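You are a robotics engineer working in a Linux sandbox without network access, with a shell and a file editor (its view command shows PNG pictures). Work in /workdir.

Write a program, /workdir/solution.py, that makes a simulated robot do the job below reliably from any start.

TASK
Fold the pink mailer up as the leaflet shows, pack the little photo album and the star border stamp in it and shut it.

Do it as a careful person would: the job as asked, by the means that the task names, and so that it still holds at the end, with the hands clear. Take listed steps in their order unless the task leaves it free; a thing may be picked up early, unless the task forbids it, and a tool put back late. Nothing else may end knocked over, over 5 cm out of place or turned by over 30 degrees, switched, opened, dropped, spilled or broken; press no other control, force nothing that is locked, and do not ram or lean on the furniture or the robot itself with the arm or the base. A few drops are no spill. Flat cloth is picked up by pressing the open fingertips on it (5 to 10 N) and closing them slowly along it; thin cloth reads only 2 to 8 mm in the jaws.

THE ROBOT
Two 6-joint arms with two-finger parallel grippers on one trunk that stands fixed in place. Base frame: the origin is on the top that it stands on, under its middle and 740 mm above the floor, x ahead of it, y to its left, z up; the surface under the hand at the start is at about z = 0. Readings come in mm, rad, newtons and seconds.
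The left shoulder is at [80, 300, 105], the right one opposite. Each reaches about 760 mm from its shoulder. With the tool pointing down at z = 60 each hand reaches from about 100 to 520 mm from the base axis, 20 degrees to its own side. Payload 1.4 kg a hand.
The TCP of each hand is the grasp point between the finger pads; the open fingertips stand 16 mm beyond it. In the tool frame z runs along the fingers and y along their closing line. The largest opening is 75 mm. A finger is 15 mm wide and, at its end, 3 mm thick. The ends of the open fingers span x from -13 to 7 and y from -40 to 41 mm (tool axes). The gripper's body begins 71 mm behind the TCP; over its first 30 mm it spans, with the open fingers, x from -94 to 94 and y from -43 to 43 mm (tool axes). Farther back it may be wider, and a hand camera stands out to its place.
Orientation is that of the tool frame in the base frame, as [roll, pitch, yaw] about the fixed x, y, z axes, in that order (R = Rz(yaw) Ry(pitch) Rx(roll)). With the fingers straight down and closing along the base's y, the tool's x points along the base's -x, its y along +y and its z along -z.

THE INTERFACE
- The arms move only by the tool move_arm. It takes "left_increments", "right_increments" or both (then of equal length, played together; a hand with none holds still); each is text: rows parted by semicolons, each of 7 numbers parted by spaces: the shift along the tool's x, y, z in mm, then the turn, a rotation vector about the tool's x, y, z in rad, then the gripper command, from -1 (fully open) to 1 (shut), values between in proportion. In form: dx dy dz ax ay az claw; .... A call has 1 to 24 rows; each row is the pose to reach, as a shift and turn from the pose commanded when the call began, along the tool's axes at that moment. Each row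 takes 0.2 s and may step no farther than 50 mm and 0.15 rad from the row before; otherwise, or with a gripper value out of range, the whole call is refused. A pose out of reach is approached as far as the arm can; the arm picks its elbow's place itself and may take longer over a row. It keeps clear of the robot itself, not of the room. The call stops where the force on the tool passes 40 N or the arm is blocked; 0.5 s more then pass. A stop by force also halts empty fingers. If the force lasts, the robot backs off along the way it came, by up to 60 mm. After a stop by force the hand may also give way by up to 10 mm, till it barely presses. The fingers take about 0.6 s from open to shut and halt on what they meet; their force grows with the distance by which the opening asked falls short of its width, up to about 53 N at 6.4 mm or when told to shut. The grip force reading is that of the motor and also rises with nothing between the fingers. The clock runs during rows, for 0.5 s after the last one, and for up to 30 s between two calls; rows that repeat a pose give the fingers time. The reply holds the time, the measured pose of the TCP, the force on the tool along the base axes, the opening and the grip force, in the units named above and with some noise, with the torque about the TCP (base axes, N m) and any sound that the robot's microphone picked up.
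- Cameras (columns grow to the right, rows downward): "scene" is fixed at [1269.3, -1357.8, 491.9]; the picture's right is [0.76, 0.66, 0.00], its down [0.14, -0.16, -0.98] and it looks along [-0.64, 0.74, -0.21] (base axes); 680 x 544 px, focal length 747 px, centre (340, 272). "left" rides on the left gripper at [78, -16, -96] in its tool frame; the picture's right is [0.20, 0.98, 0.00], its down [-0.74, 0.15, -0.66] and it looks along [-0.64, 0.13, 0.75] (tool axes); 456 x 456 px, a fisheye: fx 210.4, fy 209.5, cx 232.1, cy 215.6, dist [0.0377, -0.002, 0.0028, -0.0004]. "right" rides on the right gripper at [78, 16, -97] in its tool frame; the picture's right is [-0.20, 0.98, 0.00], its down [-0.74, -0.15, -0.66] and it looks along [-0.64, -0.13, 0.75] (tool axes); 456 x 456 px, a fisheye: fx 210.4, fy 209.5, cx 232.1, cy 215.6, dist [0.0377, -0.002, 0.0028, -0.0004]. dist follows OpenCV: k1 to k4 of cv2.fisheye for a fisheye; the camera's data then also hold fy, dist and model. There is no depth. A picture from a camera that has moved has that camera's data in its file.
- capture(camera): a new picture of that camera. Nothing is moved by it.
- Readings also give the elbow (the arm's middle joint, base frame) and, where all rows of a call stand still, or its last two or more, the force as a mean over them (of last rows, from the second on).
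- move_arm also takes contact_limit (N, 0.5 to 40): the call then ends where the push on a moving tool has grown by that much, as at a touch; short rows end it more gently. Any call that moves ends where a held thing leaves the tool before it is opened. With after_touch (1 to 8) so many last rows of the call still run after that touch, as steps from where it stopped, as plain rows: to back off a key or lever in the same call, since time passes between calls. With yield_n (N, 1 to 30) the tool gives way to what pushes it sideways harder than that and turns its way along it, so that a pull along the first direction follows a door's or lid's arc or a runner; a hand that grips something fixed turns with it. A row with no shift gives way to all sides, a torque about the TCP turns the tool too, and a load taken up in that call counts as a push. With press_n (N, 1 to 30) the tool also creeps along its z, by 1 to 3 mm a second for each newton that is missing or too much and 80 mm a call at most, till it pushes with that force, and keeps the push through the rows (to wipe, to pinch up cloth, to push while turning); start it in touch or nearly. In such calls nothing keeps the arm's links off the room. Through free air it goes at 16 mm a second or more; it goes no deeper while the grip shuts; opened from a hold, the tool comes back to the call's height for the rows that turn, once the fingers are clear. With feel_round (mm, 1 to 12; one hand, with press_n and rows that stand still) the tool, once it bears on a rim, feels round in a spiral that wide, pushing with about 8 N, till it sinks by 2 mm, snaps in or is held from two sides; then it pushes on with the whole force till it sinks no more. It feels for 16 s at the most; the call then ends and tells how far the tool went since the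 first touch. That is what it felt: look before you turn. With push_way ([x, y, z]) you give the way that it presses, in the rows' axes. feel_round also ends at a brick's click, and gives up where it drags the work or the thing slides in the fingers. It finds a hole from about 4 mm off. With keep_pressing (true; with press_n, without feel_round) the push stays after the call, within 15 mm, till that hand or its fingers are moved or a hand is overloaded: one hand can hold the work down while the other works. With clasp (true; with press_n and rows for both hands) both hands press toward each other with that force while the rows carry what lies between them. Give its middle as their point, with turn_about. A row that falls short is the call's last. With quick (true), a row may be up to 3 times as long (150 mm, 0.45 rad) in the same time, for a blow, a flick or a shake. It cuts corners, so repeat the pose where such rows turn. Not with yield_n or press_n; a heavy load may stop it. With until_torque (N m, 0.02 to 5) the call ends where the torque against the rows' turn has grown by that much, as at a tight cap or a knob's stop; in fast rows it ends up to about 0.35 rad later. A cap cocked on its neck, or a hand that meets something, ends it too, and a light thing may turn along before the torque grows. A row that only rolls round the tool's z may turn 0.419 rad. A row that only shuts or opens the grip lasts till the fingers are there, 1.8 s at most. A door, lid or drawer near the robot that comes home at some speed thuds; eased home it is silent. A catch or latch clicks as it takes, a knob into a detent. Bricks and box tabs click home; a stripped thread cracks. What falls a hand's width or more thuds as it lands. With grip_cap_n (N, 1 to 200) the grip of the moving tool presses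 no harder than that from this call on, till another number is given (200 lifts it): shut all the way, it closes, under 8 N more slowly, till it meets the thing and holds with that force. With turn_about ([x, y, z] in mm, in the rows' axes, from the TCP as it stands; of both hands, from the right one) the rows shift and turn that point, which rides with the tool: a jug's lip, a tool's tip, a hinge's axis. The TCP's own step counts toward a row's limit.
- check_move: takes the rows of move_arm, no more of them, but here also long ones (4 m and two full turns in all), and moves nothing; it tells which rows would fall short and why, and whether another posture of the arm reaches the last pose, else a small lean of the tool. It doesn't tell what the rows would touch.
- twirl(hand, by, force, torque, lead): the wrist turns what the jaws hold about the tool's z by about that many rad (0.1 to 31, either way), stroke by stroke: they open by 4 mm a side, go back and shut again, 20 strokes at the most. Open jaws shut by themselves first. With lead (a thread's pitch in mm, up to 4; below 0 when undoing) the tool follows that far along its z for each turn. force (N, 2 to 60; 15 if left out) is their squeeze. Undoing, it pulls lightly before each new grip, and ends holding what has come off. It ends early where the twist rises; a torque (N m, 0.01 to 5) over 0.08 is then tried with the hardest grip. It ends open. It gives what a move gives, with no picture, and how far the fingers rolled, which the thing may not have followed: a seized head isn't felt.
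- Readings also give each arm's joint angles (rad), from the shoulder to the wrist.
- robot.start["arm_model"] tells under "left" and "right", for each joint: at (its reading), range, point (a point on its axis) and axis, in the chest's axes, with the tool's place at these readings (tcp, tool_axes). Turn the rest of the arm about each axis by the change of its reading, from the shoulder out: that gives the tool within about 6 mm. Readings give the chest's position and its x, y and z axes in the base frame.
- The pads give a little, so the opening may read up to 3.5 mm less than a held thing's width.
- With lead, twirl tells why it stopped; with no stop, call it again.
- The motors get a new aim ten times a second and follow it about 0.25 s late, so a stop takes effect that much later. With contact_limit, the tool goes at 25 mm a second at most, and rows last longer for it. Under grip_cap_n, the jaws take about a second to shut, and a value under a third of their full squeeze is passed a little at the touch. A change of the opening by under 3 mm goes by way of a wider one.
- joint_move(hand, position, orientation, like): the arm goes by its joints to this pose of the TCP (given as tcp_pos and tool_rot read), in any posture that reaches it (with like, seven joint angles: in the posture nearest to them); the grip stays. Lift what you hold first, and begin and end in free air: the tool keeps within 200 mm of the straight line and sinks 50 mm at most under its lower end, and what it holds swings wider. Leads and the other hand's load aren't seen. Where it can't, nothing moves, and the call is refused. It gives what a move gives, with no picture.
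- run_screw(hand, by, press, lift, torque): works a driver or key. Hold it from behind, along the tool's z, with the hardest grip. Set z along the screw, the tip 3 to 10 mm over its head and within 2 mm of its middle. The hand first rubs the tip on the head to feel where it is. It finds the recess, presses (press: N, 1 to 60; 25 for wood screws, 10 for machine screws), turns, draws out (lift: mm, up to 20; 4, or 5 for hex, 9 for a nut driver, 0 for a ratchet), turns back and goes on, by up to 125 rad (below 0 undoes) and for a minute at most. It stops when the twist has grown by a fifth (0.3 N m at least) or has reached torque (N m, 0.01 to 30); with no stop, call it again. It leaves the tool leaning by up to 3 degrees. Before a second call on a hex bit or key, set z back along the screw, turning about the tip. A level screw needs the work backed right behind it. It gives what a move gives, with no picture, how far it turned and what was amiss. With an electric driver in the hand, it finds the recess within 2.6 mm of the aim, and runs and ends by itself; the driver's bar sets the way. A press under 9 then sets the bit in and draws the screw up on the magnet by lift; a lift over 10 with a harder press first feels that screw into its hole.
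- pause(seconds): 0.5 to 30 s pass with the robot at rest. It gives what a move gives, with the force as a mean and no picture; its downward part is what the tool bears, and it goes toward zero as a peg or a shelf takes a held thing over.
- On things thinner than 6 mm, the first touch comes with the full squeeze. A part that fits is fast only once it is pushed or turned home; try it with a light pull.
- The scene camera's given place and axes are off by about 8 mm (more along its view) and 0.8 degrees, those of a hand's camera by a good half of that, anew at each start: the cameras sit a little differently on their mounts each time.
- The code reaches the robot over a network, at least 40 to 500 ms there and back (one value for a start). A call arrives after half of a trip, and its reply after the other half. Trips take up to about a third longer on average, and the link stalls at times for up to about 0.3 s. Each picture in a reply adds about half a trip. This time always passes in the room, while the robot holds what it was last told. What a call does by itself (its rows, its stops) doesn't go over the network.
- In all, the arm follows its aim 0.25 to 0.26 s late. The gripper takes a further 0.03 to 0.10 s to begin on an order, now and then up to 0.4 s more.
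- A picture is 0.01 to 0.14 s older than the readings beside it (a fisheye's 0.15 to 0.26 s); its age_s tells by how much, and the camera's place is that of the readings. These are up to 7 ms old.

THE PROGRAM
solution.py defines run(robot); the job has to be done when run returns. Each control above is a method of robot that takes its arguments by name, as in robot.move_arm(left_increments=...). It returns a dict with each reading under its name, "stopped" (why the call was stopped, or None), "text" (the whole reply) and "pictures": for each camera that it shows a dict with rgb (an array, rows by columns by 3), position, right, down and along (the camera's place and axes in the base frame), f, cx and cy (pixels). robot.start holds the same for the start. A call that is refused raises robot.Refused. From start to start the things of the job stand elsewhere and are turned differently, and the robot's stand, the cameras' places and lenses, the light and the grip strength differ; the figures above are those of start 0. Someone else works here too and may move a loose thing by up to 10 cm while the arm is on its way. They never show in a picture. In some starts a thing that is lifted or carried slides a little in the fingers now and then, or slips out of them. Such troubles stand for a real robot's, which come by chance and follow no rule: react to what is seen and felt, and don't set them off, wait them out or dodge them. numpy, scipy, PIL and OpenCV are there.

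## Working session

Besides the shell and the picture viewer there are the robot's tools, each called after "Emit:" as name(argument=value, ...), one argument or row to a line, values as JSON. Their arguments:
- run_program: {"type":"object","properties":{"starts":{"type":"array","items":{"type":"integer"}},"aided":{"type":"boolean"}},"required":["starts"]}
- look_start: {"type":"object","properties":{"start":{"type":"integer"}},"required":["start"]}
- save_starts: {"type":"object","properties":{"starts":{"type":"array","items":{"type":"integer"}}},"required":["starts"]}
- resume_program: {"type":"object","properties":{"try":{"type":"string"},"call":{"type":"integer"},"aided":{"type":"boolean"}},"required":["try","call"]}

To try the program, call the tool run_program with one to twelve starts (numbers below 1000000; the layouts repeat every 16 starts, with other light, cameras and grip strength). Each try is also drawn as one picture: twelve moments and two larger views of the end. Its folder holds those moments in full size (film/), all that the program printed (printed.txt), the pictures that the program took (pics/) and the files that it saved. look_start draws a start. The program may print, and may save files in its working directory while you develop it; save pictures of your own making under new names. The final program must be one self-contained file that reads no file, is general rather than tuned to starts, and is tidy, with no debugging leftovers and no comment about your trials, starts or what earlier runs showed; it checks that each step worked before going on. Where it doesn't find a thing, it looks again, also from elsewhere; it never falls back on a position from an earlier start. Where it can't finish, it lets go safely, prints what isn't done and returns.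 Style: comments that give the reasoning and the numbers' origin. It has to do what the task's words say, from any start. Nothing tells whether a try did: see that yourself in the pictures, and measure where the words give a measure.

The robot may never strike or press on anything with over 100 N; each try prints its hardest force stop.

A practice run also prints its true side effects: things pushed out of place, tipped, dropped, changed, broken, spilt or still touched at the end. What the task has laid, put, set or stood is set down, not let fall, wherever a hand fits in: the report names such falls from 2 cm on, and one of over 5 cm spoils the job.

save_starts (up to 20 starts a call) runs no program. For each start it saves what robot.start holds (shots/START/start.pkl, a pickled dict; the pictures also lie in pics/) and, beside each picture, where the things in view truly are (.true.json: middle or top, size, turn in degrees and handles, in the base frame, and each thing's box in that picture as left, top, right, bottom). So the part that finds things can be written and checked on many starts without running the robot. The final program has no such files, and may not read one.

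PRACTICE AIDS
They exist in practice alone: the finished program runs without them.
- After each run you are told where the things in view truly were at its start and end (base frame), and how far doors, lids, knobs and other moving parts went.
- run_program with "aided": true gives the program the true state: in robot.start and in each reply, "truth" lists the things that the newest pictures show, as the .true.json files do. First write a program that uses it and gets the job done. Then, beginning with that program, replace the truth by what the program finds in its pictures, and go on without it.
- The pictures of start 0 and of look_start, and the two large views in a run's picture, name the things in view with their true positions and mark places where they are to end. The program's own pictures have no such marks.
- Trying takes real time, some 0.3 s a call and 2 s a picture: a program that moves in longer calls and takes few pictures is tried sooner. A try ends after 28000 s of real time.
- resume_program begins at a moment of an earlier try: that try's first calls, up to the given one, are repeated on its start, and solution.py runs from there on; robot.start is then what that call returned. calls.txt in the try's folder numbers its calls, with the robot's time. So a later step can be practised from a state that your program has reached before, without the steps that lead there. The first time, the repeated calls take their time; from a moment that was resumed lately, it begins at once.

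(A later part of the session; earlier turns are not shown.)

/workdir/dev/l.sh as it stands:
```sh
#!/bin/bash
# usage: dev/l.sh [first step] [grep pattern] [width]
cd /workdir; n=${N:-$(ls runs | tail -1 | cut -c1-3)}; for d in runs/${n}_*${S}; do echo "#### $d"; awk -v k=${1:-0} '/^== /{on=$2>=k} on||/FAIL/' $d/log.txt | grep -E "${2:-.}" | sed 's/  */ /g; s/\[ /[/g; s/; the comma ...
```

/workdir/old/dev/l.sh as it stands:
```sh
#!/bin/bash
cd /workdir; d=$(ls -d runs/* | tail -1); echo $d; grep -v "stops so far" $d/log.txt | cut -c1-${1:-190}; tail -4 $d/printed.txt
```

Emit:
resume_program(
  try="063_start38",
  call=395,
)

```text
start 38: the program ran to its end; ended at 1028 s after 123 calls; force stops 0; side effects: none; picture: runs/066_start38/film.png
truly, at the start (base frame, mm): pink mailer middle [246.0, -171.0, 2.0], turned 80.0 degrees; little photo album middle [334.0, -546.0, 10.0], turned -24.0 degrees; pink mailer inside top [242.0, -171.0, 3.0], turned 80.0 degrees; star border stamp middle [223.0, 124.0, 11.0], turned -39.0 degrees; pink mailer left inner wall middle [214.0, -358.0, 2.0], turned to 0.0 degrees (shut 90.0, open 0.0); pink mailer left wall top middle [220.0, -324.0, 2.0], turned to 0.0 degrees (shut 90.0, open 0.0); pink mailer left outer wall middle [226.0, -289.0, 2.0], turned to -0.0 degrees (shut 90.0, open 0.0); pink mailer left back ear middle [142.0, -265.0, 2.0], turned to 0.0 degrees (shut 90.0, open 0.0); pink mailer left front ear middle [313.0, -294.0, 2.0], turned to -0.0 degrees (shut 90.0, open 0.0); pink mailer right inner wall middle [279.0, 15.0, 2.0], turned to 0.0 degrees (shut 90.0, open 0.0); pink mailer left lid wing middle [57.0, -240.0, 2.0], turned to 0.0 degrees (shut 90.0, open 0.0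); pink mailer right wall top middle [273.0, -19.0, 2.0], turned to 0.0 degrees (shut 90.0, open 0.0); pink mailer right outer wall middle [267.0, -53.0, 2.0], turned to -0.0 degrees (shut 90.0, open 0.0); pink mailer right front ear middle [350.0, -78.0, 2.0], turned to -0.0 degrees (shut 90.0, open 0.0); pink mailer back wall middle [159.0, -156.0, 2.0], turned to -0.0 degrees (shut 90.0, open 0.0); pink mailer front wall middle [332.0, -186.0, 2.0], turned to 0.0 degrees (shut 90.0, open 0.0)
truly, at the end (base frame, mm): pink mailer middle [267.0, 3.0, 2.0], turned 74.0 degrees; little photo album middle [265.0, 8.0, 13.0], turned 74.0 degrees; star border stamp middle [263.0, 4.0, 34.0], turned -106.0 degrees; pink mailer right wall top middle [290.0, 85.0, 65.0], turned to 87.8 degrees (shut 90.0, open 0.0); pink mailer left wall top middle [243.0, -79.0, 65.0], turned to 85.4 degrees (shut 90.0, open 0.0); pink mailer right outer wall middle [291.0, 88.0, 33.0], turned to 89.6 degrees (shut 90.0, open 0.0); pink mailer right inner wall middle [289.0, 81.0, 34.0], turned to 91.6 degrees (shut 90.0, open 0.0); pink mailer right lid wing middle [286.0, 76.0, 39.0], turned to 94.5 degrees (shut 90.0, open 0.0); pink mailer left outer wall middle [243.0, -82.0, 33.0], turned to 89.6 degrees (shut 90.0, open 0.0); pink mailer left inner wall middle [245.0, -75.0, 34.0], turned to 93.9 degrees (shut 90.0, open 0.0); pink mailer left lid wing middle [245.0, -69.0, 39.0], turned to 94.6 degrees (shut 90.0, open 0.0); pink mailer lid middle [267.0, 3.0, 62.0], turned to 91.2 degrees (shut 90.0, open 0.0); pink mailer front wall middle [322.0, -13.0, 33.0], turned to 87.7 degrees (shut 90.0, open 0.0); pink mailer tuck flap middle [319.0, -12.0, 32.0], turned to 88.4 degrees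 (shut 90.0, open 0.0); pink mailer back wall middle [213.0, 18.0, 33.0], turned to 91.2 degrees (shut 90.0, open 0.0)
truly, parts that move: pink mailer left inner wall turns from 90 (shut) to 0 (open) degrees: 0 at the start, 0 to 93.9 on the way, 93.9 at the end; pink mailer left wall top turns from 90 (shut) to 0 (open) degrees: 0 at the start, 0 to 85.5 on the way, 85.4 at the end; pink mailer left outer wall turns from 90 (shut) to 0 (open) degrees: -0 at the start, -0 to 89.6 on the way, 89.6 at the end; pink mailer left back ear turns from 90 (shut) to 0 (open) degrees: 0 at the start, 0 to 89.5 on the way, 89.5 at the end; pink mailer left front ear turns from 90 (shut) to 0 (open) degrees: -0 at the start, -0 to 89.5 on the way, 89.5 at the end; pink mailer right inner wall turns from 90 (shut) to 0 (open) degrees: 0 at the start, 0 to 91.6 on the way, 91.6 at the end; pink mailer left lid wing turns from 90 (shut) to 0 (open) degrees: 0 at the start, 0 to 159.3 on the way, 94.6 at the end; pink mailer right wall top turns from 90 (shut) to 0 (open) degrees: 0 at the start, 0 to 87.8 on the way, 87.8 at the end
Trouble: the stamp isn't between the fingers.
```

```bash
cd /workdir && dev/l.sh
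```

```text
#### runs/066_start38
== 12 pack stamp call 395 t=779
[399] fit l [275.1 3.6 0.9] s 0.75 B=87 F=89
[403] stamp 0.79 [249 293 0] true None
[406] stamp 0.79 [249 293 0] true None
 [413] felt 2.0 l [-29.9 289.1 0.3] err [-0.4 -0.8 3.3] F [0.6 -1.4 14.1] gap 74.7
[418] fit l [275.1 3.5 0.9] s 0.74 B=87 F=89
[421] stamp 0.80 [258 386 186] true None
 [428] felt 11.4 l [-19.9 380.9 10.3] err [-0.5 -1.1 2.2] F [1.9 -0.9 10 ] gap 59.4
 [431] drawn [262.8 302.5 186 ] l [-15.7 298.6 80.3] err [0.2 0.1 -1.1] F [0.2 1.3 -0.7] gap 50.3
[434] stamp 0.80 [260.8 302.5 185 ] true None
[437] stamp 0.80 [260.8 301.5 185 ] true None
 [444] felt 1.5 l [-18.2 298.9 -0 ] err [-0.2 1.2 2.9] F [1.6 -0.9 12.6] gap 74.9
[449] fit r [273.2 4.1 1.2] s 0.77 B=87 F=89
 [455] felt 34.2 l [-3 7.8 32.6] err [-0.9 -0.3 4.6] F [1.1 -3.5 12.4] gap 39.6
[458] stamp 0.70 [271.2 2.1 90.2] true None
== 13 fold_wing right call 460 t=874
[462] fit l [276.1 3.9 0.8] s 0.91 B=87 f=-2 F=89 L=-0
[466] fit r [309 -27.4 1.9] s 0.80 B=87 F=89
[474] fit r [317.3 -25.3 2.9] s 0.68 B=87 F=89 w-=86
== 14 fold_wing left call 474 t=908
[476] fit r [317.5 -23.9 2.8] s 0.85 B=87 f=-1 F=89 L=-1
[480] fit l [312.9 24.3 -2.7] s 0.73 B=87 F=89
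[488] fit l [320.7 22.4 -3.2] s 0.64 B=87 F=89 w+=100
== 15 shut_lid call 488 t=942
[491] fit r [320.5 20.9 -3.8] s 0.86 B=87 f=-1 F=89 L=-1
[495] fit l [265.9 1.7 -17.5] s 0.75 B=87 F=89
[503] fit r [266.9 0.9 -15.8] s 0.91 B=87 f=64 F=89 L=-0
[513] fit r [269.5 1.1 -16.9] s 0.85 B=90 f=68 F=89 L=85
ajar -1.5
[518] END t=1028 None 
{}
Trouble: the stamp isn't between the fingers.
```

```bash
cd /workdir && cat src/j_walls.py src/k_sides.py src/l_lid.py
```

```text
# ---------------------------------------------------------------- front and back walls

# A crease that is held at an angle for 8 s keeps about 0.62 of what that angle is above 7 degrees.
# So a wall or an ear that is to stay at a right angle is folded to about 145 degrees first.
CREASING_TIME = 8
WALL = 62.0
FRONT_CREASE, BACK_CREASE = vec(56.5, 0, CARD / 2), vec(-56.5, 0, CARD / 2)


def lift_front(job):
    """Lift the front wall's edge off the table: one finger pins the base, the other pad rolls the edge up."""
    # The hand leans back along the blank's x; the arm toward which that points does it more easily.
    hand = job.nearer_hand(-job.where[2])
    hand.other.wait()

    def pose(lean, z, opening):
        # With the rear finger at x = 49, the front one of the open hand stands 5 mm beyond the wall's edge.
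        point = 49 - 5 * sin(lean), 40, z - 8 * sin(lean) ** 2
        return hand.at(point, along(0, -lean), opening, rear_pad(WIDE))

    def adjusted(z):
        # The hand is to press with 22 N, and each mm that it aims too low gives 2.5 N.
        return z - (22 - max(hand.reading("contact_force")[2], 5)) / 2.5

    # The edge may slip off the pad, but the crease keeps some of each lift for the next one.
    for _ in range(12):
        if job.look(hand, {"front": (0, 100)}, outlooks=(((45, 55, 90), along(10)), *OUTLOOKS))["front"] > 45:
            return
        # The lean of 2.5 degrees makes up for the card under the rear finger.
        hand.move(pose(-2.5, 70, WIDE), pose(-2.5, 9, WIDE), step=25)
        hand.move(pose(-2.5, -2, WIDE), step=6)
        low = adjusted(-2)
        hand.move(pose(-2.5, low, WIDE), pose(-2.5, low, WIDE), pose(-2.5, low, 50), rest=1, grip_cap_n=14)
        for leans in (10, 20), (30, 40), (50, 58):
            hand.move(*[pose(lean, low, 45) for lean in leans], swing=0.1)
            low = max(low, adjusted(low) - 1)
        if hand.gap() > 48 or job.angles["front"] > 20:
            job.dwell(CREASING_TIME)
        hand.move(pose(58, 11, WIDE), pose(46, 34, WIDE), pose(20, 80, WIDE), grip_cap_n=200)
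    raise Failed("the front wall doesn't come off the table")


def pinch_front(job, hand):
    """Shut the fingers on the front wall, which stands it upright; gives the hand's tilt."""
    # Beside a finished side wall the fingers have to keep above that wall.
    y, z, tilt = (42, 40, 42) if hand.side in job.locked else (58, 17, 32)
    first = min(90, job.look(hand, {"front": (20, 100)})["front"])

    def pose(angle, slack=0, above=0):
        # The rear finger holds the wall's foot, and the lean lets the wall's edge slide up the other pad.
        foot = z * cos(angle) / sin(angle)
        opening = min(WIDE, 4 + WALL * cos(angle) - foot + slack)
        point = 54.5 + foot - slack / 2, y + above / 3, z + above
        return hand.at(point, along(tilt, (90 - angle) / 4), opening, rear_pad(opening))

    hand.move(pose(first, 24, 65), pose(first, 24), step=20)
    hand.move(*map(pose, np.linspace(first, 90, 10)), rest=2, grip_cap_n=25)
    hand.move((*pose(90)[:2], 0), rest=1, grip_cap_n=200)
    hand.check_pinch("the front wall")
    job.angles["front"] = 89
    job.where = job.where + rz(job.where[2]) @ (hand.local()[0][0] - FRONT_CREASE[0], 0, 0)
    return tilt


def release_front(hand):
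    point, axes = hand.local()
    # The wall may spring outward.
    hand.move(hand.at(point, axes), hand.at(point + (16, 0, 2), axes, 64), hand.at(point + (16, 22, 70), axes, 64))
    hand.hold = None


def start_back(job):
    """The back wall has no free edge, so it is held down and the base is swung over it by the front wall."""
    # This swings the elbow far out, and the table may stand against a wall on its left.
    hand, other = job.right, job.left
    other.wait()
    pinch_front(job, hand)
    # The flap has to be out from under the foot of the robot's mast, or it can't rise.
    hand.carry(HOME + (85, 20 * hand.side, -3 * hand.side))
    job.look(other, {})
    point, axes = hand.local()

    def toe(point, push=None):
        return other.at(point, along(18, -30), 0, TOE, push)

    def swung(angle, inward=0, onward=0):
        # The hand leans much less than the base; the front wall's crease gives the rest.
        lean = ry(np.interp(angle, (0, 90, 145), (0, -12, -48)))
        crease = BACK_CREASE + ry(-angle) @ (FRONT_CREASE - BACK_CREASE)
        return hand.at(crease + lean @ (point - FRONT_CREASE), lean @ axes, push=ry(-angle) @ (-inward, 0, onward))

    other.move(toe((-88, 72, 70)), toe((-80, 72, 8)), step=30)
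    other.move(toe((-80, 72, 1)), toe((-80, 72, 2), (3, 0, -14)), step=5)
    hand.move(*[swung(angle, 0, 2) for angle in range(0, 61, 10)], swung(70, 2, 2.5), swung(80, 4, 3), swung(95, 6, 3),
              step=15)
    hand.check_pinch("the front wall")
    # From here on the base itself presses the crease to the table.
    other.move(toe((-84, 72, 8)), toe((-110, 95, 30)), other.at((-110, 150, 60), along(18, -10)),
               other.at((-90, 220, 155), along(15)))
    other.wait()
    hand.move(*[swung(angle, 5, 3) for angle in range(100, 131, 10)], swung(138, 3, 5), step=15)
    job.dwell(CREASING_TIME)
    hand.move(*map(swung, range(130, -1, -10)), step=20)
    hand.check_pinch("the front wall")
    hand.carry(HOME + (42, 0, 0))
    # The swing has unfolded the front crease, so that is creased anew.
    hand.move(hand.at(FRONT_CREASE + ry(-20) @ (point - FRONT_CREASE), ry(-20) @ axes), rest=12)
    hand.move(hand.at(point, axes))
    release_front(hand)
    if job.look(hand, {"front": (20, 100), "back": (0, 100)})["back"] < 40:
        raise Failed("the back wall hasn't come up")


def behind_wing(hand, back, y=112):
    """The finger behind the lid's wing, with the back wall at this angle."""
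    # Near the lid the tilt keeps the gripper off it; farther out, less tilt keeps the camera off the shoulder.
    tilt = np.interp(y, (112, 150), (45, 38))
    return hand.at(BACK_CREASE + ry(back - 90) @ (-6, y, 120), along(tilt, 0.4 * (back - 90)))


def nudge_back(job, hand, angle):
    """Push the back wall up by the lid. Up to the angle that it was creased for, it stays where it is put."""
    below = job.angles["back"] - 11
    hand.move(hand.at((0, 185, 135), along(40)), behind_wing(hand, below, 150), behind_wing(hand, below),
              behind_wing(hand, (below + angle) / 2), behind_wing(hand, angle), behind_wing(hand, 68), step=30)


def crease_back(job):
    """Fold the back wall far over the base while the other hand holds a side down."""
    hand, other = job.right, job.left
    walls = {"front": (20, 100), "back": (30, 110), ("back ear", 1): (-30, 10), ("back ear", -1): (-30, 10)}
    hand.wait()
    job.look(other, walls)
    other.move(other.at((-10, 195, 75), along(32), 70))
    other.bear_on((-10, 188, CARD), along(32), 70, 16)
    job.look(hand, walls)

    def pose(angle, force=0):
        inward = vec(sin(angle), 0, cos(angle))
        # The finger slides down the wall as it pushes, so that its friction presses the mailer to the table.
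        radius = np.interp(angle, (75, 130), (60, 46))
        point = BACK_CREASE + (-radius * cos(angle), 50, radius * sin(angle)) - 3.5 * inward
        return hand.at(point, along(27, np.interp(angle, (75, 110), (-48, -25))), 0, TOE, force * inward)

    nudge_back(job, hand, 100)
    hand.move(pose(60), *[pose(angle, 2) for angle in range(75, 136, 12)], step=15)
    # The ears meet the side panels at 135 degrees, so the last ten take more force.
    hand.move(pose(150, 6), pose(155, 10), pose(157, 14), step=6)
    job.dwell(1.5 * CREASING_TIME)
    hand.move(*map(pose, range(135, 59, -15)), behind_wing(hand, 60), behind_wing(hand, 70, 150), step=20)
    hand.wait()
    other.withdraw(70)
    other.wait()
    # Any lower, and its ears would stand in the way of the inner walls.
    if job.look(hand, walls)["back"] < 81:
        raise Failed("the back wall doesn't stay up")


# ---------------------------------------------------------------- the side walls

# An ear that stands out farther than this lies on the side and keeps it down.
EAR_IN = 79


def pin_front(job, hand):
    """Hold the mailer on the table by its front wall. At 88 degrees it lets the ears and inner walls pass."""
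    if hand.hold is None:
        hand.other.wait()
        axes = along(pinch_front(job, hand), 2)
        if (abs(job.where - HOME) > (8, 8, 3)).any():
            hand.carry(HOME)
        hand.hold = axes
        hand.move(hand.at(hand.local()[0] - (0, 0, 2), axes, push=(0, 0, -8)), step=8)


def ear_pose(hand, end, angle):
    """The finger against the outside of the front (end 1) or back (end -1) ear."""
    if end > 0:
        radius, clear, z, axes = 38, 3 + 4 * abs(cos(angle)), 32, along(42)
    else:
        # Under the lid's wing the hand has to be flat and low.
        beyond = np.clip((angle - 90) / 65, 0, 1)
        radius, clear, z, axes = 38 + 4 * beyond, 3 + 8 * abs(cos(angle)), 16 - 2 * beyond, rz(15 * beyond) @ across(45)
    x, y, _ = rz(angle) @ (clear, radius, 0) + (FRONT_CREASE[0], 85, 0)
    return hand.at((end * x, y, z), axes)


def fold_ears(job, hand):
    """Sweep the back ear and then the front ear of this side flat against its wall, to crease it."""
    pin_front(job, hand.other)
    ears = {("back ear", hand.side): (-30, 120), ("front ear", hand.side): (-30, 120)}
    ways_in = ([((0, 170, 100), along(42)), ((-30, 160, 40), across(45)), ((-88, 147, 16), across(45, 6)),
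                ((-90, 122, 16), across(45))],
               [((10, 180, 120), along(42)), ((79, 117, 100), along(42))])
    job.look(hand, ears)
    for ear, end, way_in in zip(ears, (-1, 1), ways_in):
        if job.angles[ear] < EAR_IN:
            hand.move(*[hand.at(*pose) for pose in way_in], step=30)
            hand.move(*[ear_pose(hand, end, angle) for angle in range(-20, 161, 12)], step=20)
            job.dwell(CREASING_TIME)
            way_out = [ear_pose(hand, end, angle) for angle in (130, 100, 70)]
            hand.move(*way_out, (hand.at((0, 150, 80), DOWN)[0], way_out[-1][1], 0))
    hand.wait()
    job.look(hand, ears)
    if min(job.angles[ear] for ear in ears) < EAR_IN:
        raise Failed("an ear doesn't stay in")


def under_side(hand, angle, radius=112):
    """The finger under the side's end, with the outer wall at this angle."""
    return hand.at(vec(0, 88.2, CARD / 2) + rx(angle) @ (0, radius, -4), across(52))


def lift_side(job, hand):
    """Tip the mailer so that a finger gets under the side's end, and bend the side till it stays off the table."""
    other = hand.other
    point, upright = other.local()[0], other.hold
    hand.move(hand.at((10, 238, 70), across(35)), hand.at((10, 238, 9), across(35)), step=30)
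    # It tips about the far edge of whatever lies on the table on the holding hand's side.
    edge = vec(0, 90 if other.side in job.locked else 220, 0)
    other.move(other.at(edge + rx(-6) @ (point - edge) + (0, 0, 6), rx(-6) @ upright), step=15)
    hand.move(hand.at((10, 203, 9), across(52)), step=15)
    other.move(other.at(point, upright), other.at(point, upright, push=(0, 0, -10)), step=15)
    hand.move(*[under_side(hand, angle) for angle in (*range(10, 81, 10), 50, 20)], hand.at((0, 235, 60), across(35)),
              hand.at((0, 225, 120), across(35)), step=20)
    hand.wait()


def take_up_again(hand, outer):
    """Take a side that was rolled and has sprung open between the fingers, and stand it up with the outer one."""
    def pose(angle, back=0):
        tilt, lean, opening = (np.interp(angle, (35, 90), ends) for ends in ((52, 18), (0, 20), (WIDE, 56)))
        point = vec(-4, 88.2, CARD / 2) + rx(angle) @ (0, 50, -4)
        return hand.at(point, across(tilt, lean), opening, (0, opening / 2, back))

    hand.move(pose(outer - 14, 60), *map(pose, np.linspace(outer - 14, 86, 7)), step=15, swing=0.1)


def roll_over(hand, first):
    """Lead the inner wall over the ears and down with the inner finger; the outer one backs the outer wall."""
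    def pose(angle):
        radius, tilt = np.interp(angle, (0, 90, 135), (48, 45, 36)), np.interp(angle, (0, 90, 135), (52, 15, 0))
        point = vec(-4, 88 - 6.6 * angle / 180, 65) + rx(angle) @ (0, 2, radius)
        opening = max(0, np.interp(angle, (0, 60, 115, 150), (90, 106, 104, 94)) - point[1])
        # Leaning to the front keeps the camera off the lid.
        return hand.at(point, across(tilt, np.interp(angle, (0, 70), (0, 20))), opening, rear_pad(opening))

    hand.move(*map(pose, range(first, 136, 15)), step=10, swing=0.1)


def latch(job, hand):
    """Pinch the two walls together, then roll the wrist inward, which draws the tabs down into their slots."""
    def pose(tilt, opening):
        # The outer pad rests on the wall's top edge, with the fingertips 27 mm down the walls.
        return hand.at((2, 90.5, 63), across(-tilt, 20), opening, (0, opening / 2, -26.6))

    clicks = job.link.clicks
    hand.move(pose(8, 40), pose(9, 27), step=10, swing=0.1, rest=2)
    for most in (11, 14, 14):
        # Where the two hands pull against each other, the stop eases them, and the next round goes on from there.
        with suppress(Stopped):
            hand.move(pose(9, 21), pose(6, 16), pose(3, 12), pose(0, 8), pose(-1, 4), rest=2, grip_cap_n=200)
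            hand.move(*[(*pose(tilt, 10 + 0.45 * tilt)[:2], 0) for tilt in np.linspace(0, most, 4)],
                      rest=2, grip_cap_n=15)
        hand.move(pose(6, 26), pose(-4, 26), rest=1, grip_cap_n=200)
        if job.link.clicks >= clicks + 2:
            return
    raise Failed("the tabs haven't clicked")


def raise_side(job, hand):
    """Stand the flat side upright with a finger under its end."""
    side = {(name, hand.side): (-4, 100) for name in ("outer", "top", "inner")}
    if job.look(hand, side)["outer", hand.side] < 20:
        lift_side(job, hand)
        if job.look(hand, side)["outer", hand.side] < 18:
            raise Failed("the side doesn't come off the table")
    # Under 84 degrees, the back ear stands too high for the inner wall to roll over it.
    if job.angles["back"] < 87 and not job.locked:
        nudge_back(job, hand, 97)
        hand.move(behind_wing(hand, 74, 150))
    hand.wait()
    hand.move(hand.at((0, 225, 130), across(35)), hand.at((0, 235, 50), across(35)))
    hand.move(*[under_side(hand, angle) for angle in range(20, 91, 10)], step=20)


def lock_side(job, hand):
    """Raise a side, roll its inner wall over the ears, and click the tabs home."""
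    pin_front(job, hand.other)
    outer = "outer", hand.side
    if hand.side in job.rolled:
        take_up_again(hand, job.look(hand, {outer: (35, 90)})[outer])
        roll_over(hand, 120)
    else:
        raise_side(job, hand)
        roll_over(hand, 15)
        job.rolled.add(hand.side)
        # Should it be let go before it is locked, the crease's rule leaves it at these angles.
        job.angles.update({outer: 50, ("top", hand.side): 52, ("inner", hand.side): 58})
    latch(job, hand)
    job.locked.add(hand.side)
    job.angles.update({(name, hand.side): 90 for name in ("front ear", "back ear", "outer", "top", "inner")})
    # A press on the wall's top squares it.
    axes = across(0, 10)
    hand.move(hand.at((18, 84, 85), axes, 26), hand.at((18, 84, 85), axes), hand.at((18, 84, 72), axes, 0, TOE))
    hand.move(hand.at((18, 84, 66), axes, 0, TOE, (0, 0, -16)), step=4, rest=3)
    hand.move(hand.at((18, 84, 72), axes, 0, TOE), hand.at((40, 115, 90), axes))
    hand.wait()
    release_front(hand.other)
    hand.other.wait()


def fold_side(job, hand):
    if hand.side not in job.locked:
        lock_side(job, hand)
    if job.look(hand, {"front": (60, 100), "back": (60, 100)})["front"] < 75:
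        raise Failed("the side wall doesn't hold the front wall")


# ---------------------------------------------------------------- the lid

FLAP_CREASE = PANELS["flap"][1][0]
# All the angles at which the lid and its flap can rest.
LID = {"lid": (-25, 100), "flap": (-20, 110)}


def on_panel_at(name, point, angles):
    """Where a point of the flat blank is, and how its panel is turned, at these angles."""
    axes, origin = panel_frames(angles)[name]
    return axes @ point + origin, axes


def flap_pose(job, hand, y, tilt, lid, flap, opening=0, back=0):
    """The fingers on both faces of the flap, 22 mm from its crease."""
    point, axes = on_panel_at("flap", (FLAP_CREASE - 22, y, CARD / 2), {**job.angles, "lid": lid, "flap": flap})
    return hand.at(point, axes @ along(tilt, -90), opening, (0, 0, back))


def pinch_flap(job, hand, y, tilt):
    # The fingers come in 22 mm above the flap's edge, and stop there as the arm would cut the corner.
    poses = [flap_pose(job, hand, y, tilt, job.angles["lid"], job.angles["flap"], opening, up / cos(tilt))
             for opening, up in ((40, 57), (40, 57), (40, 0), (0, 0))]
    hand.move(hand.at((0, 80, 228), along(42), 40), *poses, step=30, rest=2)
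    hand.check_pinch("the flap")


def fold_wing(job, hand):
    """Sweep a wing flat against the standing lid, which the other hand holds by the flap."""
    wing = "wing", hand.side
    hand.wait()
    job.look(hand.other, {"lid": (-15, 15), "flap": (-20, 20)}, outlooks=OUTLOOKS[::-1])
    pinch_flap(job, hand.other, 28, 38)
    # Farther from the arm's foot, the elbow doesn't swing out so wide.
    hand.other.carry(HOME + (35, 25 * hand.side, -3 * hand.side))
    job.look(hand, {}, outlooks=BESIDE)

    def pose(angle):
        # The fingertip is behind the middle of the wing, 10 mm in from its edge.
        flat = -183, 120.2, -3 - 3 * abs(sin(angle))
        point, _ = on_panel_at(("wing", 1), flat, {**job.angles, ("wing", 1): angle})
        return hand.at(point, along(45, np.interp(angle, (45, 160), (-4, 20))))

    hand.move(hand.at((0, 190, 150), along(45, -4)), hand.at((-90, 165, 140), along(45, -4)), pose(-22), step=30)
    hand.move(*map(pose, np.linspace(-10, 164, 13)), step=20)
    job.dwell(CREASING_TIME)
    hand.move(*map(pose, (140, 110, 80)), hand.at((0, 170, 140), along(45)))
    hand.other.withdraw()
    hand.other.wait()
    # Seen face on, its angle is uncertain by 15 degrees; the crease's rule gives 95.
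    if job.look(hand, {wing: (0, 100)})[wing] < 75:
        raise Failed("the wing doesn't stay folded")
    job.angles[wing] = 95


def hold_side(job, hand):
    """Hold the mailer down by the top of a side wall."""
    job.look(hand, {}, outlooks=BESIDE)
    hand.move(hand.at((25, 140, 110), across(35)), hand.at((25, 85, 74), across(35)), step=30)
    hand.move(hand.at((25, 85, 66), across(35)), hand.at((25, 85, 67), across(35), push=(0, 0, -12)), step=4)


def bend_flap(job, hand):
    """The wrist leans only till the flap is level, even with the mailer turned to it, so the lid is bent back."""
    def pose(*arguments):
        return flap_pose(job, hand, -10, 48, *arguments)

    pinch_flap(job, hand, -10, 48)
    hand.carry(vec(268, 0, 18 * hand.side))
    hold_side(job, hand.other)
    way = np.linspace((job.angles["lid"], job.angles["flap"]), (-26, 114), 9)
    hand.move(*[pose(lid, flap) for lid, flap in way], swing=0.08)
    job.dwell(CREASING_TIME)
    hand.move(pose(-15, 95), pose(0, 75), pose(12, 64), pose(0, 64), pose(0, 64, 40), pose(0, 64, 40, 85), step=20)
    if job.look(hand, {"lid": (-15, 15), "flap": (0, 75)}, outlooks=OUTLOOKS[::-1])["flap"] < 45:
        raise Failed("the flap doesn't stay bent")


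def lid_ajar(job, hand):
    """How far the lid's front stands above the side walls, seen by a camera at their height of 66 mm."""
    hand.move(hand.at((0, 150, 110), along(35)), hand.at((0, 135, 42), along(45)), rest=2)
    view = hand.picture()
    hand.move(hand.at((0, 160, 110), along(35)))
    heights = np.arange(56, 120)
    pixels = view.pixels(placed(job.where, [(44, 80 * hand.side, z) for z in heights]))
    return heights[0] + (sample(view.votes, pixels) > 0).sum() - 66.5


def shut_lid(job):
    """Bring the lid down with the flap held in between two fingers, so that it passes inside the front wall."""
    hand = job.right
    hand.other.wait()
    # A finger on a flap that is bent less would tip the lid and not fold the flap.
    if job.look(hand, LID, outlooks=OUTLOOKS[::-1])["flap"] < 55:
        bend_flap(job, hand)
    else:
        hold_side(job, hand.other)
    first = job.angles["lid"] + job.angles["back"] - 88

    def astride(lid, flap, on_lid=40, on_flap=42, above=0):
        """The fingers on the lid and on the flap, at these distances from the crease between them."""
        angles = {"back": 88, "lid": lid, "flap": flap}
        rear, axes = on_panel_at("lid", (FLAP_CREASE + on_lid, 0, 0), angles)
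        front, _ = on_panel_at("flap", (FLAP_CREASE - on_flap, 0, 0), angles)
        span = np.linalg.norm(front - rear)
        lean = np.clip(np.degrees(np.arcsin((rear - front)[2] / span)), -35, 32)
        # The lid's crease pushes back with about 1 N for each 30 degrees.
        push = axes[:, 2] * lid / 30
        return hand.at(front + ry(lean) @ (0, 0, above), along(35, lean), span, TOE - rear_pad(span), push)

    def on_top(lid, force=0):
        point, _ = on_panel_at("lid", (FLAP_CREASE + 22, 0, 0), {"back": 90, "lid": lid})
        return hand.at(point, along(30, -12), 40, TOE + rear_pad(40), (0, 0, -force))

    # From 62 degrees on, the flap's edge is below the front wall's, and only the press is left to do.
    if first < 62:
        hand.move(hand.at((10, 60, 220), along(35), WIDE), *[astride(first, 58, 33, 45, above) for above in (40, 3)],
                  step=30)
        # At 116 degrees the flap clears the wall by 12 mm. Folded farther, it would lose the spring
        # with which it presses on the wall and keeps the lid shut.
        hand.move(*[astride(first, flap, 35, 44) for flap in (65, 80, 95, 110, 120)],
                  *[astride(lid, 116) for lid in np.linspace(first, 58, 7)], step=12)
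        hand.move(astride(66, 111, 40, 38), astride(74, 103, 34, 25), astride(79, 96, 32, 16), step=8)
    else:
        hand.move(hand.at((25, 30, 150), along(25), 40), on_top(first - 10))
    hand.move(on_top(82, 3), on_top(90, 3), on_top(92, 6), step=6)
    job.dwell(1.5 * CREASING_TIME)
    hand.move(on_top(90), on_top(75), hand.at((25, 60, 130), along(25), 40), step=15)
    hand.other.withdraw(0)
    hand.other.wait()
    job.angles["back"] = 90
    angles = job.look(hand, LID)
    # From above, the last ten degrees don't show, and a flap that is inside reads as 60 degrees or more.
    if angles["lid"] < 78 or angles["flap"] < 50 or lid_ajar(job, hand) > 3:
        raise Failed("the lid isn't shut")
    hand.wait()
```

```bash
cd /workdir && cat src/[a-w]_*.py > solution.py && python3 -m pyflakes solution.py 2>&1 | head; awk 'length>120' solution.py; W=398 python3 dev/dry.py -170 -10 pack make_room 2>&1 | tail; wc solution.py
```

```text
python3.13: No module named pyflakes
  make_room r make_room 135 J4 3 @0 wall (599, 'j5', 0) /24
  make_room l find 23 J4 3 @15 /18
  make_room l pick_up 84 J4 4 @0 /15
  pack r pick_up 84 wall (618, 'j5', 12) /13
  pack r pick_up 95 wall (618, 'j5', 1) /2
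  pack r pick_up 96 wall (618, 'j5', 1) /2
  pack r pick_up 98 wall (618, 'j5', 6) /7
  pack r pick_up 100 wall (618, 'j5', 1) /2
  pack r lay_in 162 wall (599, 'j5', 0) /20
  pack l let_go_of 113 J4 5 @5 /8
 1713 10955 82048 solution.py
```

Emit:
run_program(
  starts=[49,50,51,52,53,54,55,56,57,58],
  aided=false,
)

```text
start 49: the program ran to its end; ended at 1041 s after 539 calls; force stops 1, the hardest at 40 N; side effects: none; picture: runs/067_start49/film.png
truly, at the start (base frame, mm): pink mailer middle [255.0, -159.0, 2.0], turned 79.0 degrees; little photo album middle [223.0, -599.0, 10.0], turned 69.0 degrees; pink mailer inside top [251.0, -158.0, 3.0], turned 79.0 degrees; star border stamp middle [173.0, 73.0, 11.0], turned 14.0 degrees; pink mailer left front ear middle [318.0, -284.0, 2.0], turned to -0.0 degrees (shut 90.0, open 0.0); pink mailer front wall middle [341.0, -176.0, 2.0], turned to 0.0 degrees (shut 90.0, open 0.0); pink mailer left outer wall middle [231.0, -276.0, 2.0], turned to -0.0 degrees (shut 90.0, open 0.0); pink mailer left wall top middle [224.0, -310.0, 2.0], turned to 0.0 degrees (shut 90.0, open 0.0); pink mailer left inner wall middle [218.0, -344.0, 2.0], turned to 0.0 degrees (shut 90.0, open 0.0); pink mailer right front ear middle [362.0, -68.0, 2.0], turned to -0.0 degrees (shut 90.0, open 0.0); pink mailer left back ear middle [148.0, -249.0, 2.0], turned to 0.0 degrees (shut 90.0, open 0.0); pink mailer back wall middle [169.0, -141.0, 2.0], turned to -0.0 degrees (shut 90.0, open 0.0); pink mailer right outer wall middle [279.0, -41.0, 2.0], turned to -0.0 degrees (shut 90.0, open 0.0); pink mailer right inner wall middle [292.0, 27.0, 2.0], turned to 0.0 degrees (shut 90.0, open 0.0);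 pink mailer right wall top middle [286.0, -7.0, 2.0], turned to 0.0 degrees (shut 90.0, open 0.0); pink mailer right back ear middle [192.0, -34.0, 2.0], turned to 0.0 degrees (shut 90.0, open 0.0)
truly, at the end (base frame, mm): pink mailer middle [253.0, 4.0, 2.0], turned 75.0 degrees; little photo album middle [250.0, 6.0, 13.0], turned -105.0 degrees; star border stamp middle [252.0, 7.0, 34.0], turned -105.0 degrees; pink mailer right wall top middle [275.0, 86.0, 65.0], turned to 87.0 degrees (shut 90.0, open 0.0); pink mailer left wall top middle [231.0, -79.0, 65.0], turned to 88.9 degrees (shut 90.0, open 0.0); pink mailer right outer wall middle [276.0, 89.0, 33.0], turned to 89.6 degrees (shut 90.0, open 0.0); pink mailer right inner wall middle [274.0, 82.0, 34.0], turned to 92.3 degrees (shut 90.0, open 0.0); pink mailer right lid wing middle [271.0, 76.0, 39.0], turned to 94.6 degrees (shut 90.0, open 0.0); pink mailer left outer wall middle [230.0, -82.0, 33.0], turned to 89.6 degrees (shut 90.0, open 0.0); pink mailer left inner wall middle [232.0, -75.0, 34.0], turned to 90.5 degrees (shut 90.0, open 0.0); pink mailer left lid wing middle [233.0, -69.0, 39.0], turned to 94.5 degrees (shut 90.0, open 0.0); pink mailer lid middle [253.0, 4.0, 62.0], turned to 91.2 degrees (shut 90.0, open 0.0); pink mailer front wall middle [309.0, -11.0, 33.0], turned to 86.7 degrees (shut 90.0, open 0.0); pink mailer tuck flap middle [305.0, -10.0, 32.0], turned to 88.4 degrees (shut 90.0, open 0.0); pink mailer back wall middle [199.0, 18.0, 33.0], turned to 91.2 degrees (shut 90.0, open 0.0)
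truly, parts that move: pink mailer left front ear turns from 90 (shut) to 0 (open) degrees: -0 at the start, -0 to 146.5 on the way, 89.5 at the end; pink mailer front wall turns from 90 (shut) to 0 (open) degrees: 0 at the start, -4.2 to 107.9 on the way, 86.7 at the end; pink mailer left outer wall turns from 90 (shut) to 0 (open) degrees: -0 at the start, -2.3 to 90.4 on the way, 89.6 at the end; pink mailer left wall top turns from 90 (shut) to 0 (open) degrees: 0 at the start, -0.1 to 99 on the way, 88.9 at the end; pink mailer left inner wall turns from 90 (shut) to 0 (open) degrees: 0 at the start, 0 to 107.4 on the way, 90.5 at the end; pink mailer right front ear turns from 90 (shut) to 0 (open) degrees: -0 at the start, -0 to 147.4 on the way, 89.5 at the end; pink mailer left back ear turns from 90 (shut) to 0 (open) degrees: 0 at the start, -33.2 to 147 on the way, 89.5 at the end; pink mailer back wall turns from 90 (shut) to 0 (open) degrees: -0 at the start, -0.1 to 149.4 on the way, 91.2 at the end
Trouble: a move was stopped in row 5 (left hand): the force on the tool passed its limit at 40 N (the readings are from after the stop).
The mailer is folded, packed and shut.

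start 50: the program ran to its end; ended at 917 s after 472 calls; force stops 0; side effects: none; picture: runs/067_start50/film.png
truly, at the start (base frame, mm): pink mailer middle [234.0, -24.0, 2.0], turned 107.0 degrees; little photo album middle [291.0, -365.0, 10.0], turned 150.0 degrees; pink mailer inside top [230.0, -25.0, 3.0], turned 107.0 degrees; star border stamp middle [289.0, 268.0, 11.0], turned 61.0 degrees; pink mailer left inner wall middle [290.0, -204.0, 2.0], turned to 0.0 degrees (shut 90.0, open 0.0); pink mailer left wall top middle [280.0, -171.0, 2.0], turned to 0.0 degrees (shut 90.0, open 0.0); pink mailer left front ear middle [349.0, -103.0, 2.0], turned to -0.0 degrees (shut 90.0, open 0.0); pink mailer left outer wall middle [270.0, -138.0, 2.0], turned to -0.0 degrees (shut 90.0, open 0.0); pink mailer right front ear middle [283.0, 107.0, 2.0], turned to -0.0 degrees (shut 90.0, open 0.0); pink mailer left back ear middle [184.0, -155.0, 2.0], turned to 0.0 degrees (shut 90.0, open 0.0); pink mailer right inner wall middle [177.0, 157.0, 2.0], turned to 0.0 degrees (shut 90.0, open 0.0); pink mailer right wall top middle [187.0, 124.0, 2.0], turned to 0.0 degrees (shut 90.0, open 0.0); pink mailer right outer wall middle [198.0, 91.0, 2.0], turned to -0.0 degrees (shut 90.0, open 0.0); pink mailer front wall middle [317.0, 3.0, 2.0], turned to 0.0 degrees (shut 90.0, open 0.0); pink mailer left lid wing middle [97.0, -172.0, 2.0], turned to 0.0 degrees (shut 90.0, open 0.0); pink mailer back wall middle [150.0, -50.0, 2.0], turned to -0.0 degrees (shut 90.0, open 0.0)
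truly, at the end (base frame, mm): pink mailer middle [259.0, 1.0, 2.0], turned 74.0 degrees; little photo album middle [257.0, 2.0, 13.0], turned -107.0 degrees; star border stamp middle [255.0, 0.0, 34.0], turned -106.0 degrees; pink mailer right wall top middle [283.0, 82.0, 65.0], turned to 88.2 degrees (shut 90.0, open 0.0); pink mailer left wall top middle [235.0, -81.0, 65.0], turned to 88.4 degrees (shut 90.0, open 0.0); pink mailer right outer wall middle [284.0, 86.0, 33.0], turned to 89.6 degrees (shut 90.0, open 0.0); pink mailer right lid wing middle [280.0, 74.0, 39.0], turned to 92.0 degrees (shut 90.0, open 0.0); pink mailer left outer wall middle [234.0, -84.0, 33.0], turned to 89.6 degrees (shut 90.0, open 0.0); pink mailer left inner wall middle [236.0, -77.0, 34.0], turned to 90.9 degrees (shut 90.0, open 0.0); pink mailer left lid wing middle [237.0, -71.0, 39.0], turned to 93.9 degrees (shut 90.0, open 0.0); pink mailer lid middle [259.0, 1.0, 62.0], turned to 91.2 degrees (shut 90.0, open 0.0); pink mailer front wall middle [315.0, -16.0, 33.0], turned to 87.8 degrees (shut 90.0, open 0.0); pink mailer tuck flap middle [311.0, -15.0, 32.0], turned to 88.4 degrees (shut 90.0, open 0.0); pink mailer back wall middle [206.0, 16.0, 33.0], turned to 91.2 degrees (shut 90.0, open 0.0)
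truly, parts that move: pink mailer left inner wall turns from 90 (shut) to 0 (open) degrees: 0 at the start, 0 to 110.3 on the way, 90.9 at the end; pink mailer left wall top turns from 90 (shut) to 0 (open) degrees: 0 at the start, 0 to 98.9 on the way, 88.4 at the end; pink mailer left front ear turns from 90 (shut) to 0 (open) degrees: -0 at the start, -0 to 147 on the way, 89.5 at the end; pink mailer left outer wall turns from 90 (shut) to 0 (open) degrees: -0 at the start, -1.5 to 90.4 on the way, 89.6 at the end; pink mailer right front ear turns from 90 (shut) to 0 (open) degrees: -0 at the start, -0 to 148.6 on the way, 89.5 at the end; pink mailer left back ear turns from 90 (shut) to 0 (open) degrees: 0 at the start, -36.5 to 147.6 on the way, 89.5 at the end; pink mailer right inner wall turns from 90 (shut) to 0 (open) degrees: 0 at the start, 0 to 110.8 on the way, 91.2 at the end; pink mailer right wall top turns from 90 (shut) to 0 (open) degrees: 0 at the start, -0.3 to 99 on the way, 88.2 at the end
The mailer is folded, packed and shut.

start 51: the program ran to its end; ended at 914 s after 491 calls; force stops 0; side effects: none; picture: runs/067_start51/film.png
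truly, at the start (base frame, mm): pink mailer middle [232.0, 129.0, 2.0], turned 123.0 degrees; little photo album middle [251.0, -261.0, 10.0], turned 31.0 degrees; pink mailer inside top [228.0, 126.0, 3.0], turned 123.0 degrees; star border stamp middle [209.0, 427.0, 11.0], turned 45.0 degrees; pink mailer right inner wall middle [130.0, 288.0, 2.0], turned to 0.0 degrees (shut 90.0, open 0.0); pink mailer right front ear middle [245.0, 268.0, 2.0], turned to -0.0 degrees (shut 90.0, open 0.0); pink mailer left inner wall middle [334.0, -31.0, 2.0], turned to 0.0 degrees (shut 90.0, open 0.0); pink mailer right wall top middle [148.0, 259.0, 2.0], turned to 0.0 degrees (shut 90.0, open 0.0); pink mailer right outer wall middle [167.0, 230.0, 2.0], turned to -0.0 degrees (shut 90.0, open 0.0); pink mailer left wall top middle [315.0, -2.0, 2.0], turned to 0.0 degrees (shut 90.0, open 0.0); pink mailer left back ear middle [218.0, -11.0, 2.0], turned to 0.0 degrees (shut 90.0, open 0.0); pink mailer left outer wall middle [296.0, 28.0, 2.0], turned to -0.0 degrees (shut 90.0, open 0.0); pink mailer left lid wing middle [139.0, -50.0, 2.0], turned to 0.0 degrees (shut 90.0, open 0.0); pink mailer right back ear middle [99.0, 174.0, 2.0], turned to 0.0 degrees (shut 90.0, open 0.0); pink mailer front wall middle [306.0, 176.0, 2.0], turned to 0.0 degrees (shut 90.0, open 0.0); pink mailer left front ear middle [364.0, 83.0, 2.0], turned to -0.0 degrees (shut 90.0, open 0.0)
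truly, at the end (base frame, mm): pink mailer middle [270.0, 7.0, 2.0], turned 74.0 degrees; little photo album middle [266.0, 9.0, 13.0], turned 73.0 degrees; star border stamp middle [270.0, 7.0, 34.0], turned -106.0 degrees; pink mailer right wall top middle [294.0, 89.0, 65.0], turned to 89.4 degrees (shut 90.0, open 0.0); pink mailer left wall top middle [247.0, -75.0, 65.0], turned to 81.3 degrees (shut 90.0, open 0.0); pink mailer right outer wall middle [295.0, 92.0, 33.0], turned to 89.6 degrees (shut 90.0, open 0.0); pink mailer right lid wing middle [290.0, 80.0, 39.0], turned to 93.9 degrees (shut 90.0, open 0.0); pink mailer left outer wall middle [246.0, -78.0, 33.0], turned to 89.6 degrees (shut 90.0, open 0.0); pink mailer left inner wall middle [248.0, -71.0, 35.0], turned to 97.9 degrees (shut 90.0, open 0.0); pink mailer left lid wing middle [249.0, -65.0, 39.0], turned to 95.1 degrees (shut 90.0, open 0.0); pink mailer front wall middle [326.0, -9.0, 33.0], turned to 87.8 degrees (shut 90.0, open 0.0); pink mailer lid middle [270.0, 7.0, 62.0], turned to 91.2 degrees (shut 90.0, open 0.0); pink mailer tuck flap middle [322.0, -8.0, 32.0], turned to 88.4 degrees (shut 90.0, open 0.0); pink mailer back wall middle [217.0, 23.0, 33.0], turned to 91.2 degrees (shut 90.0, open 0.0)
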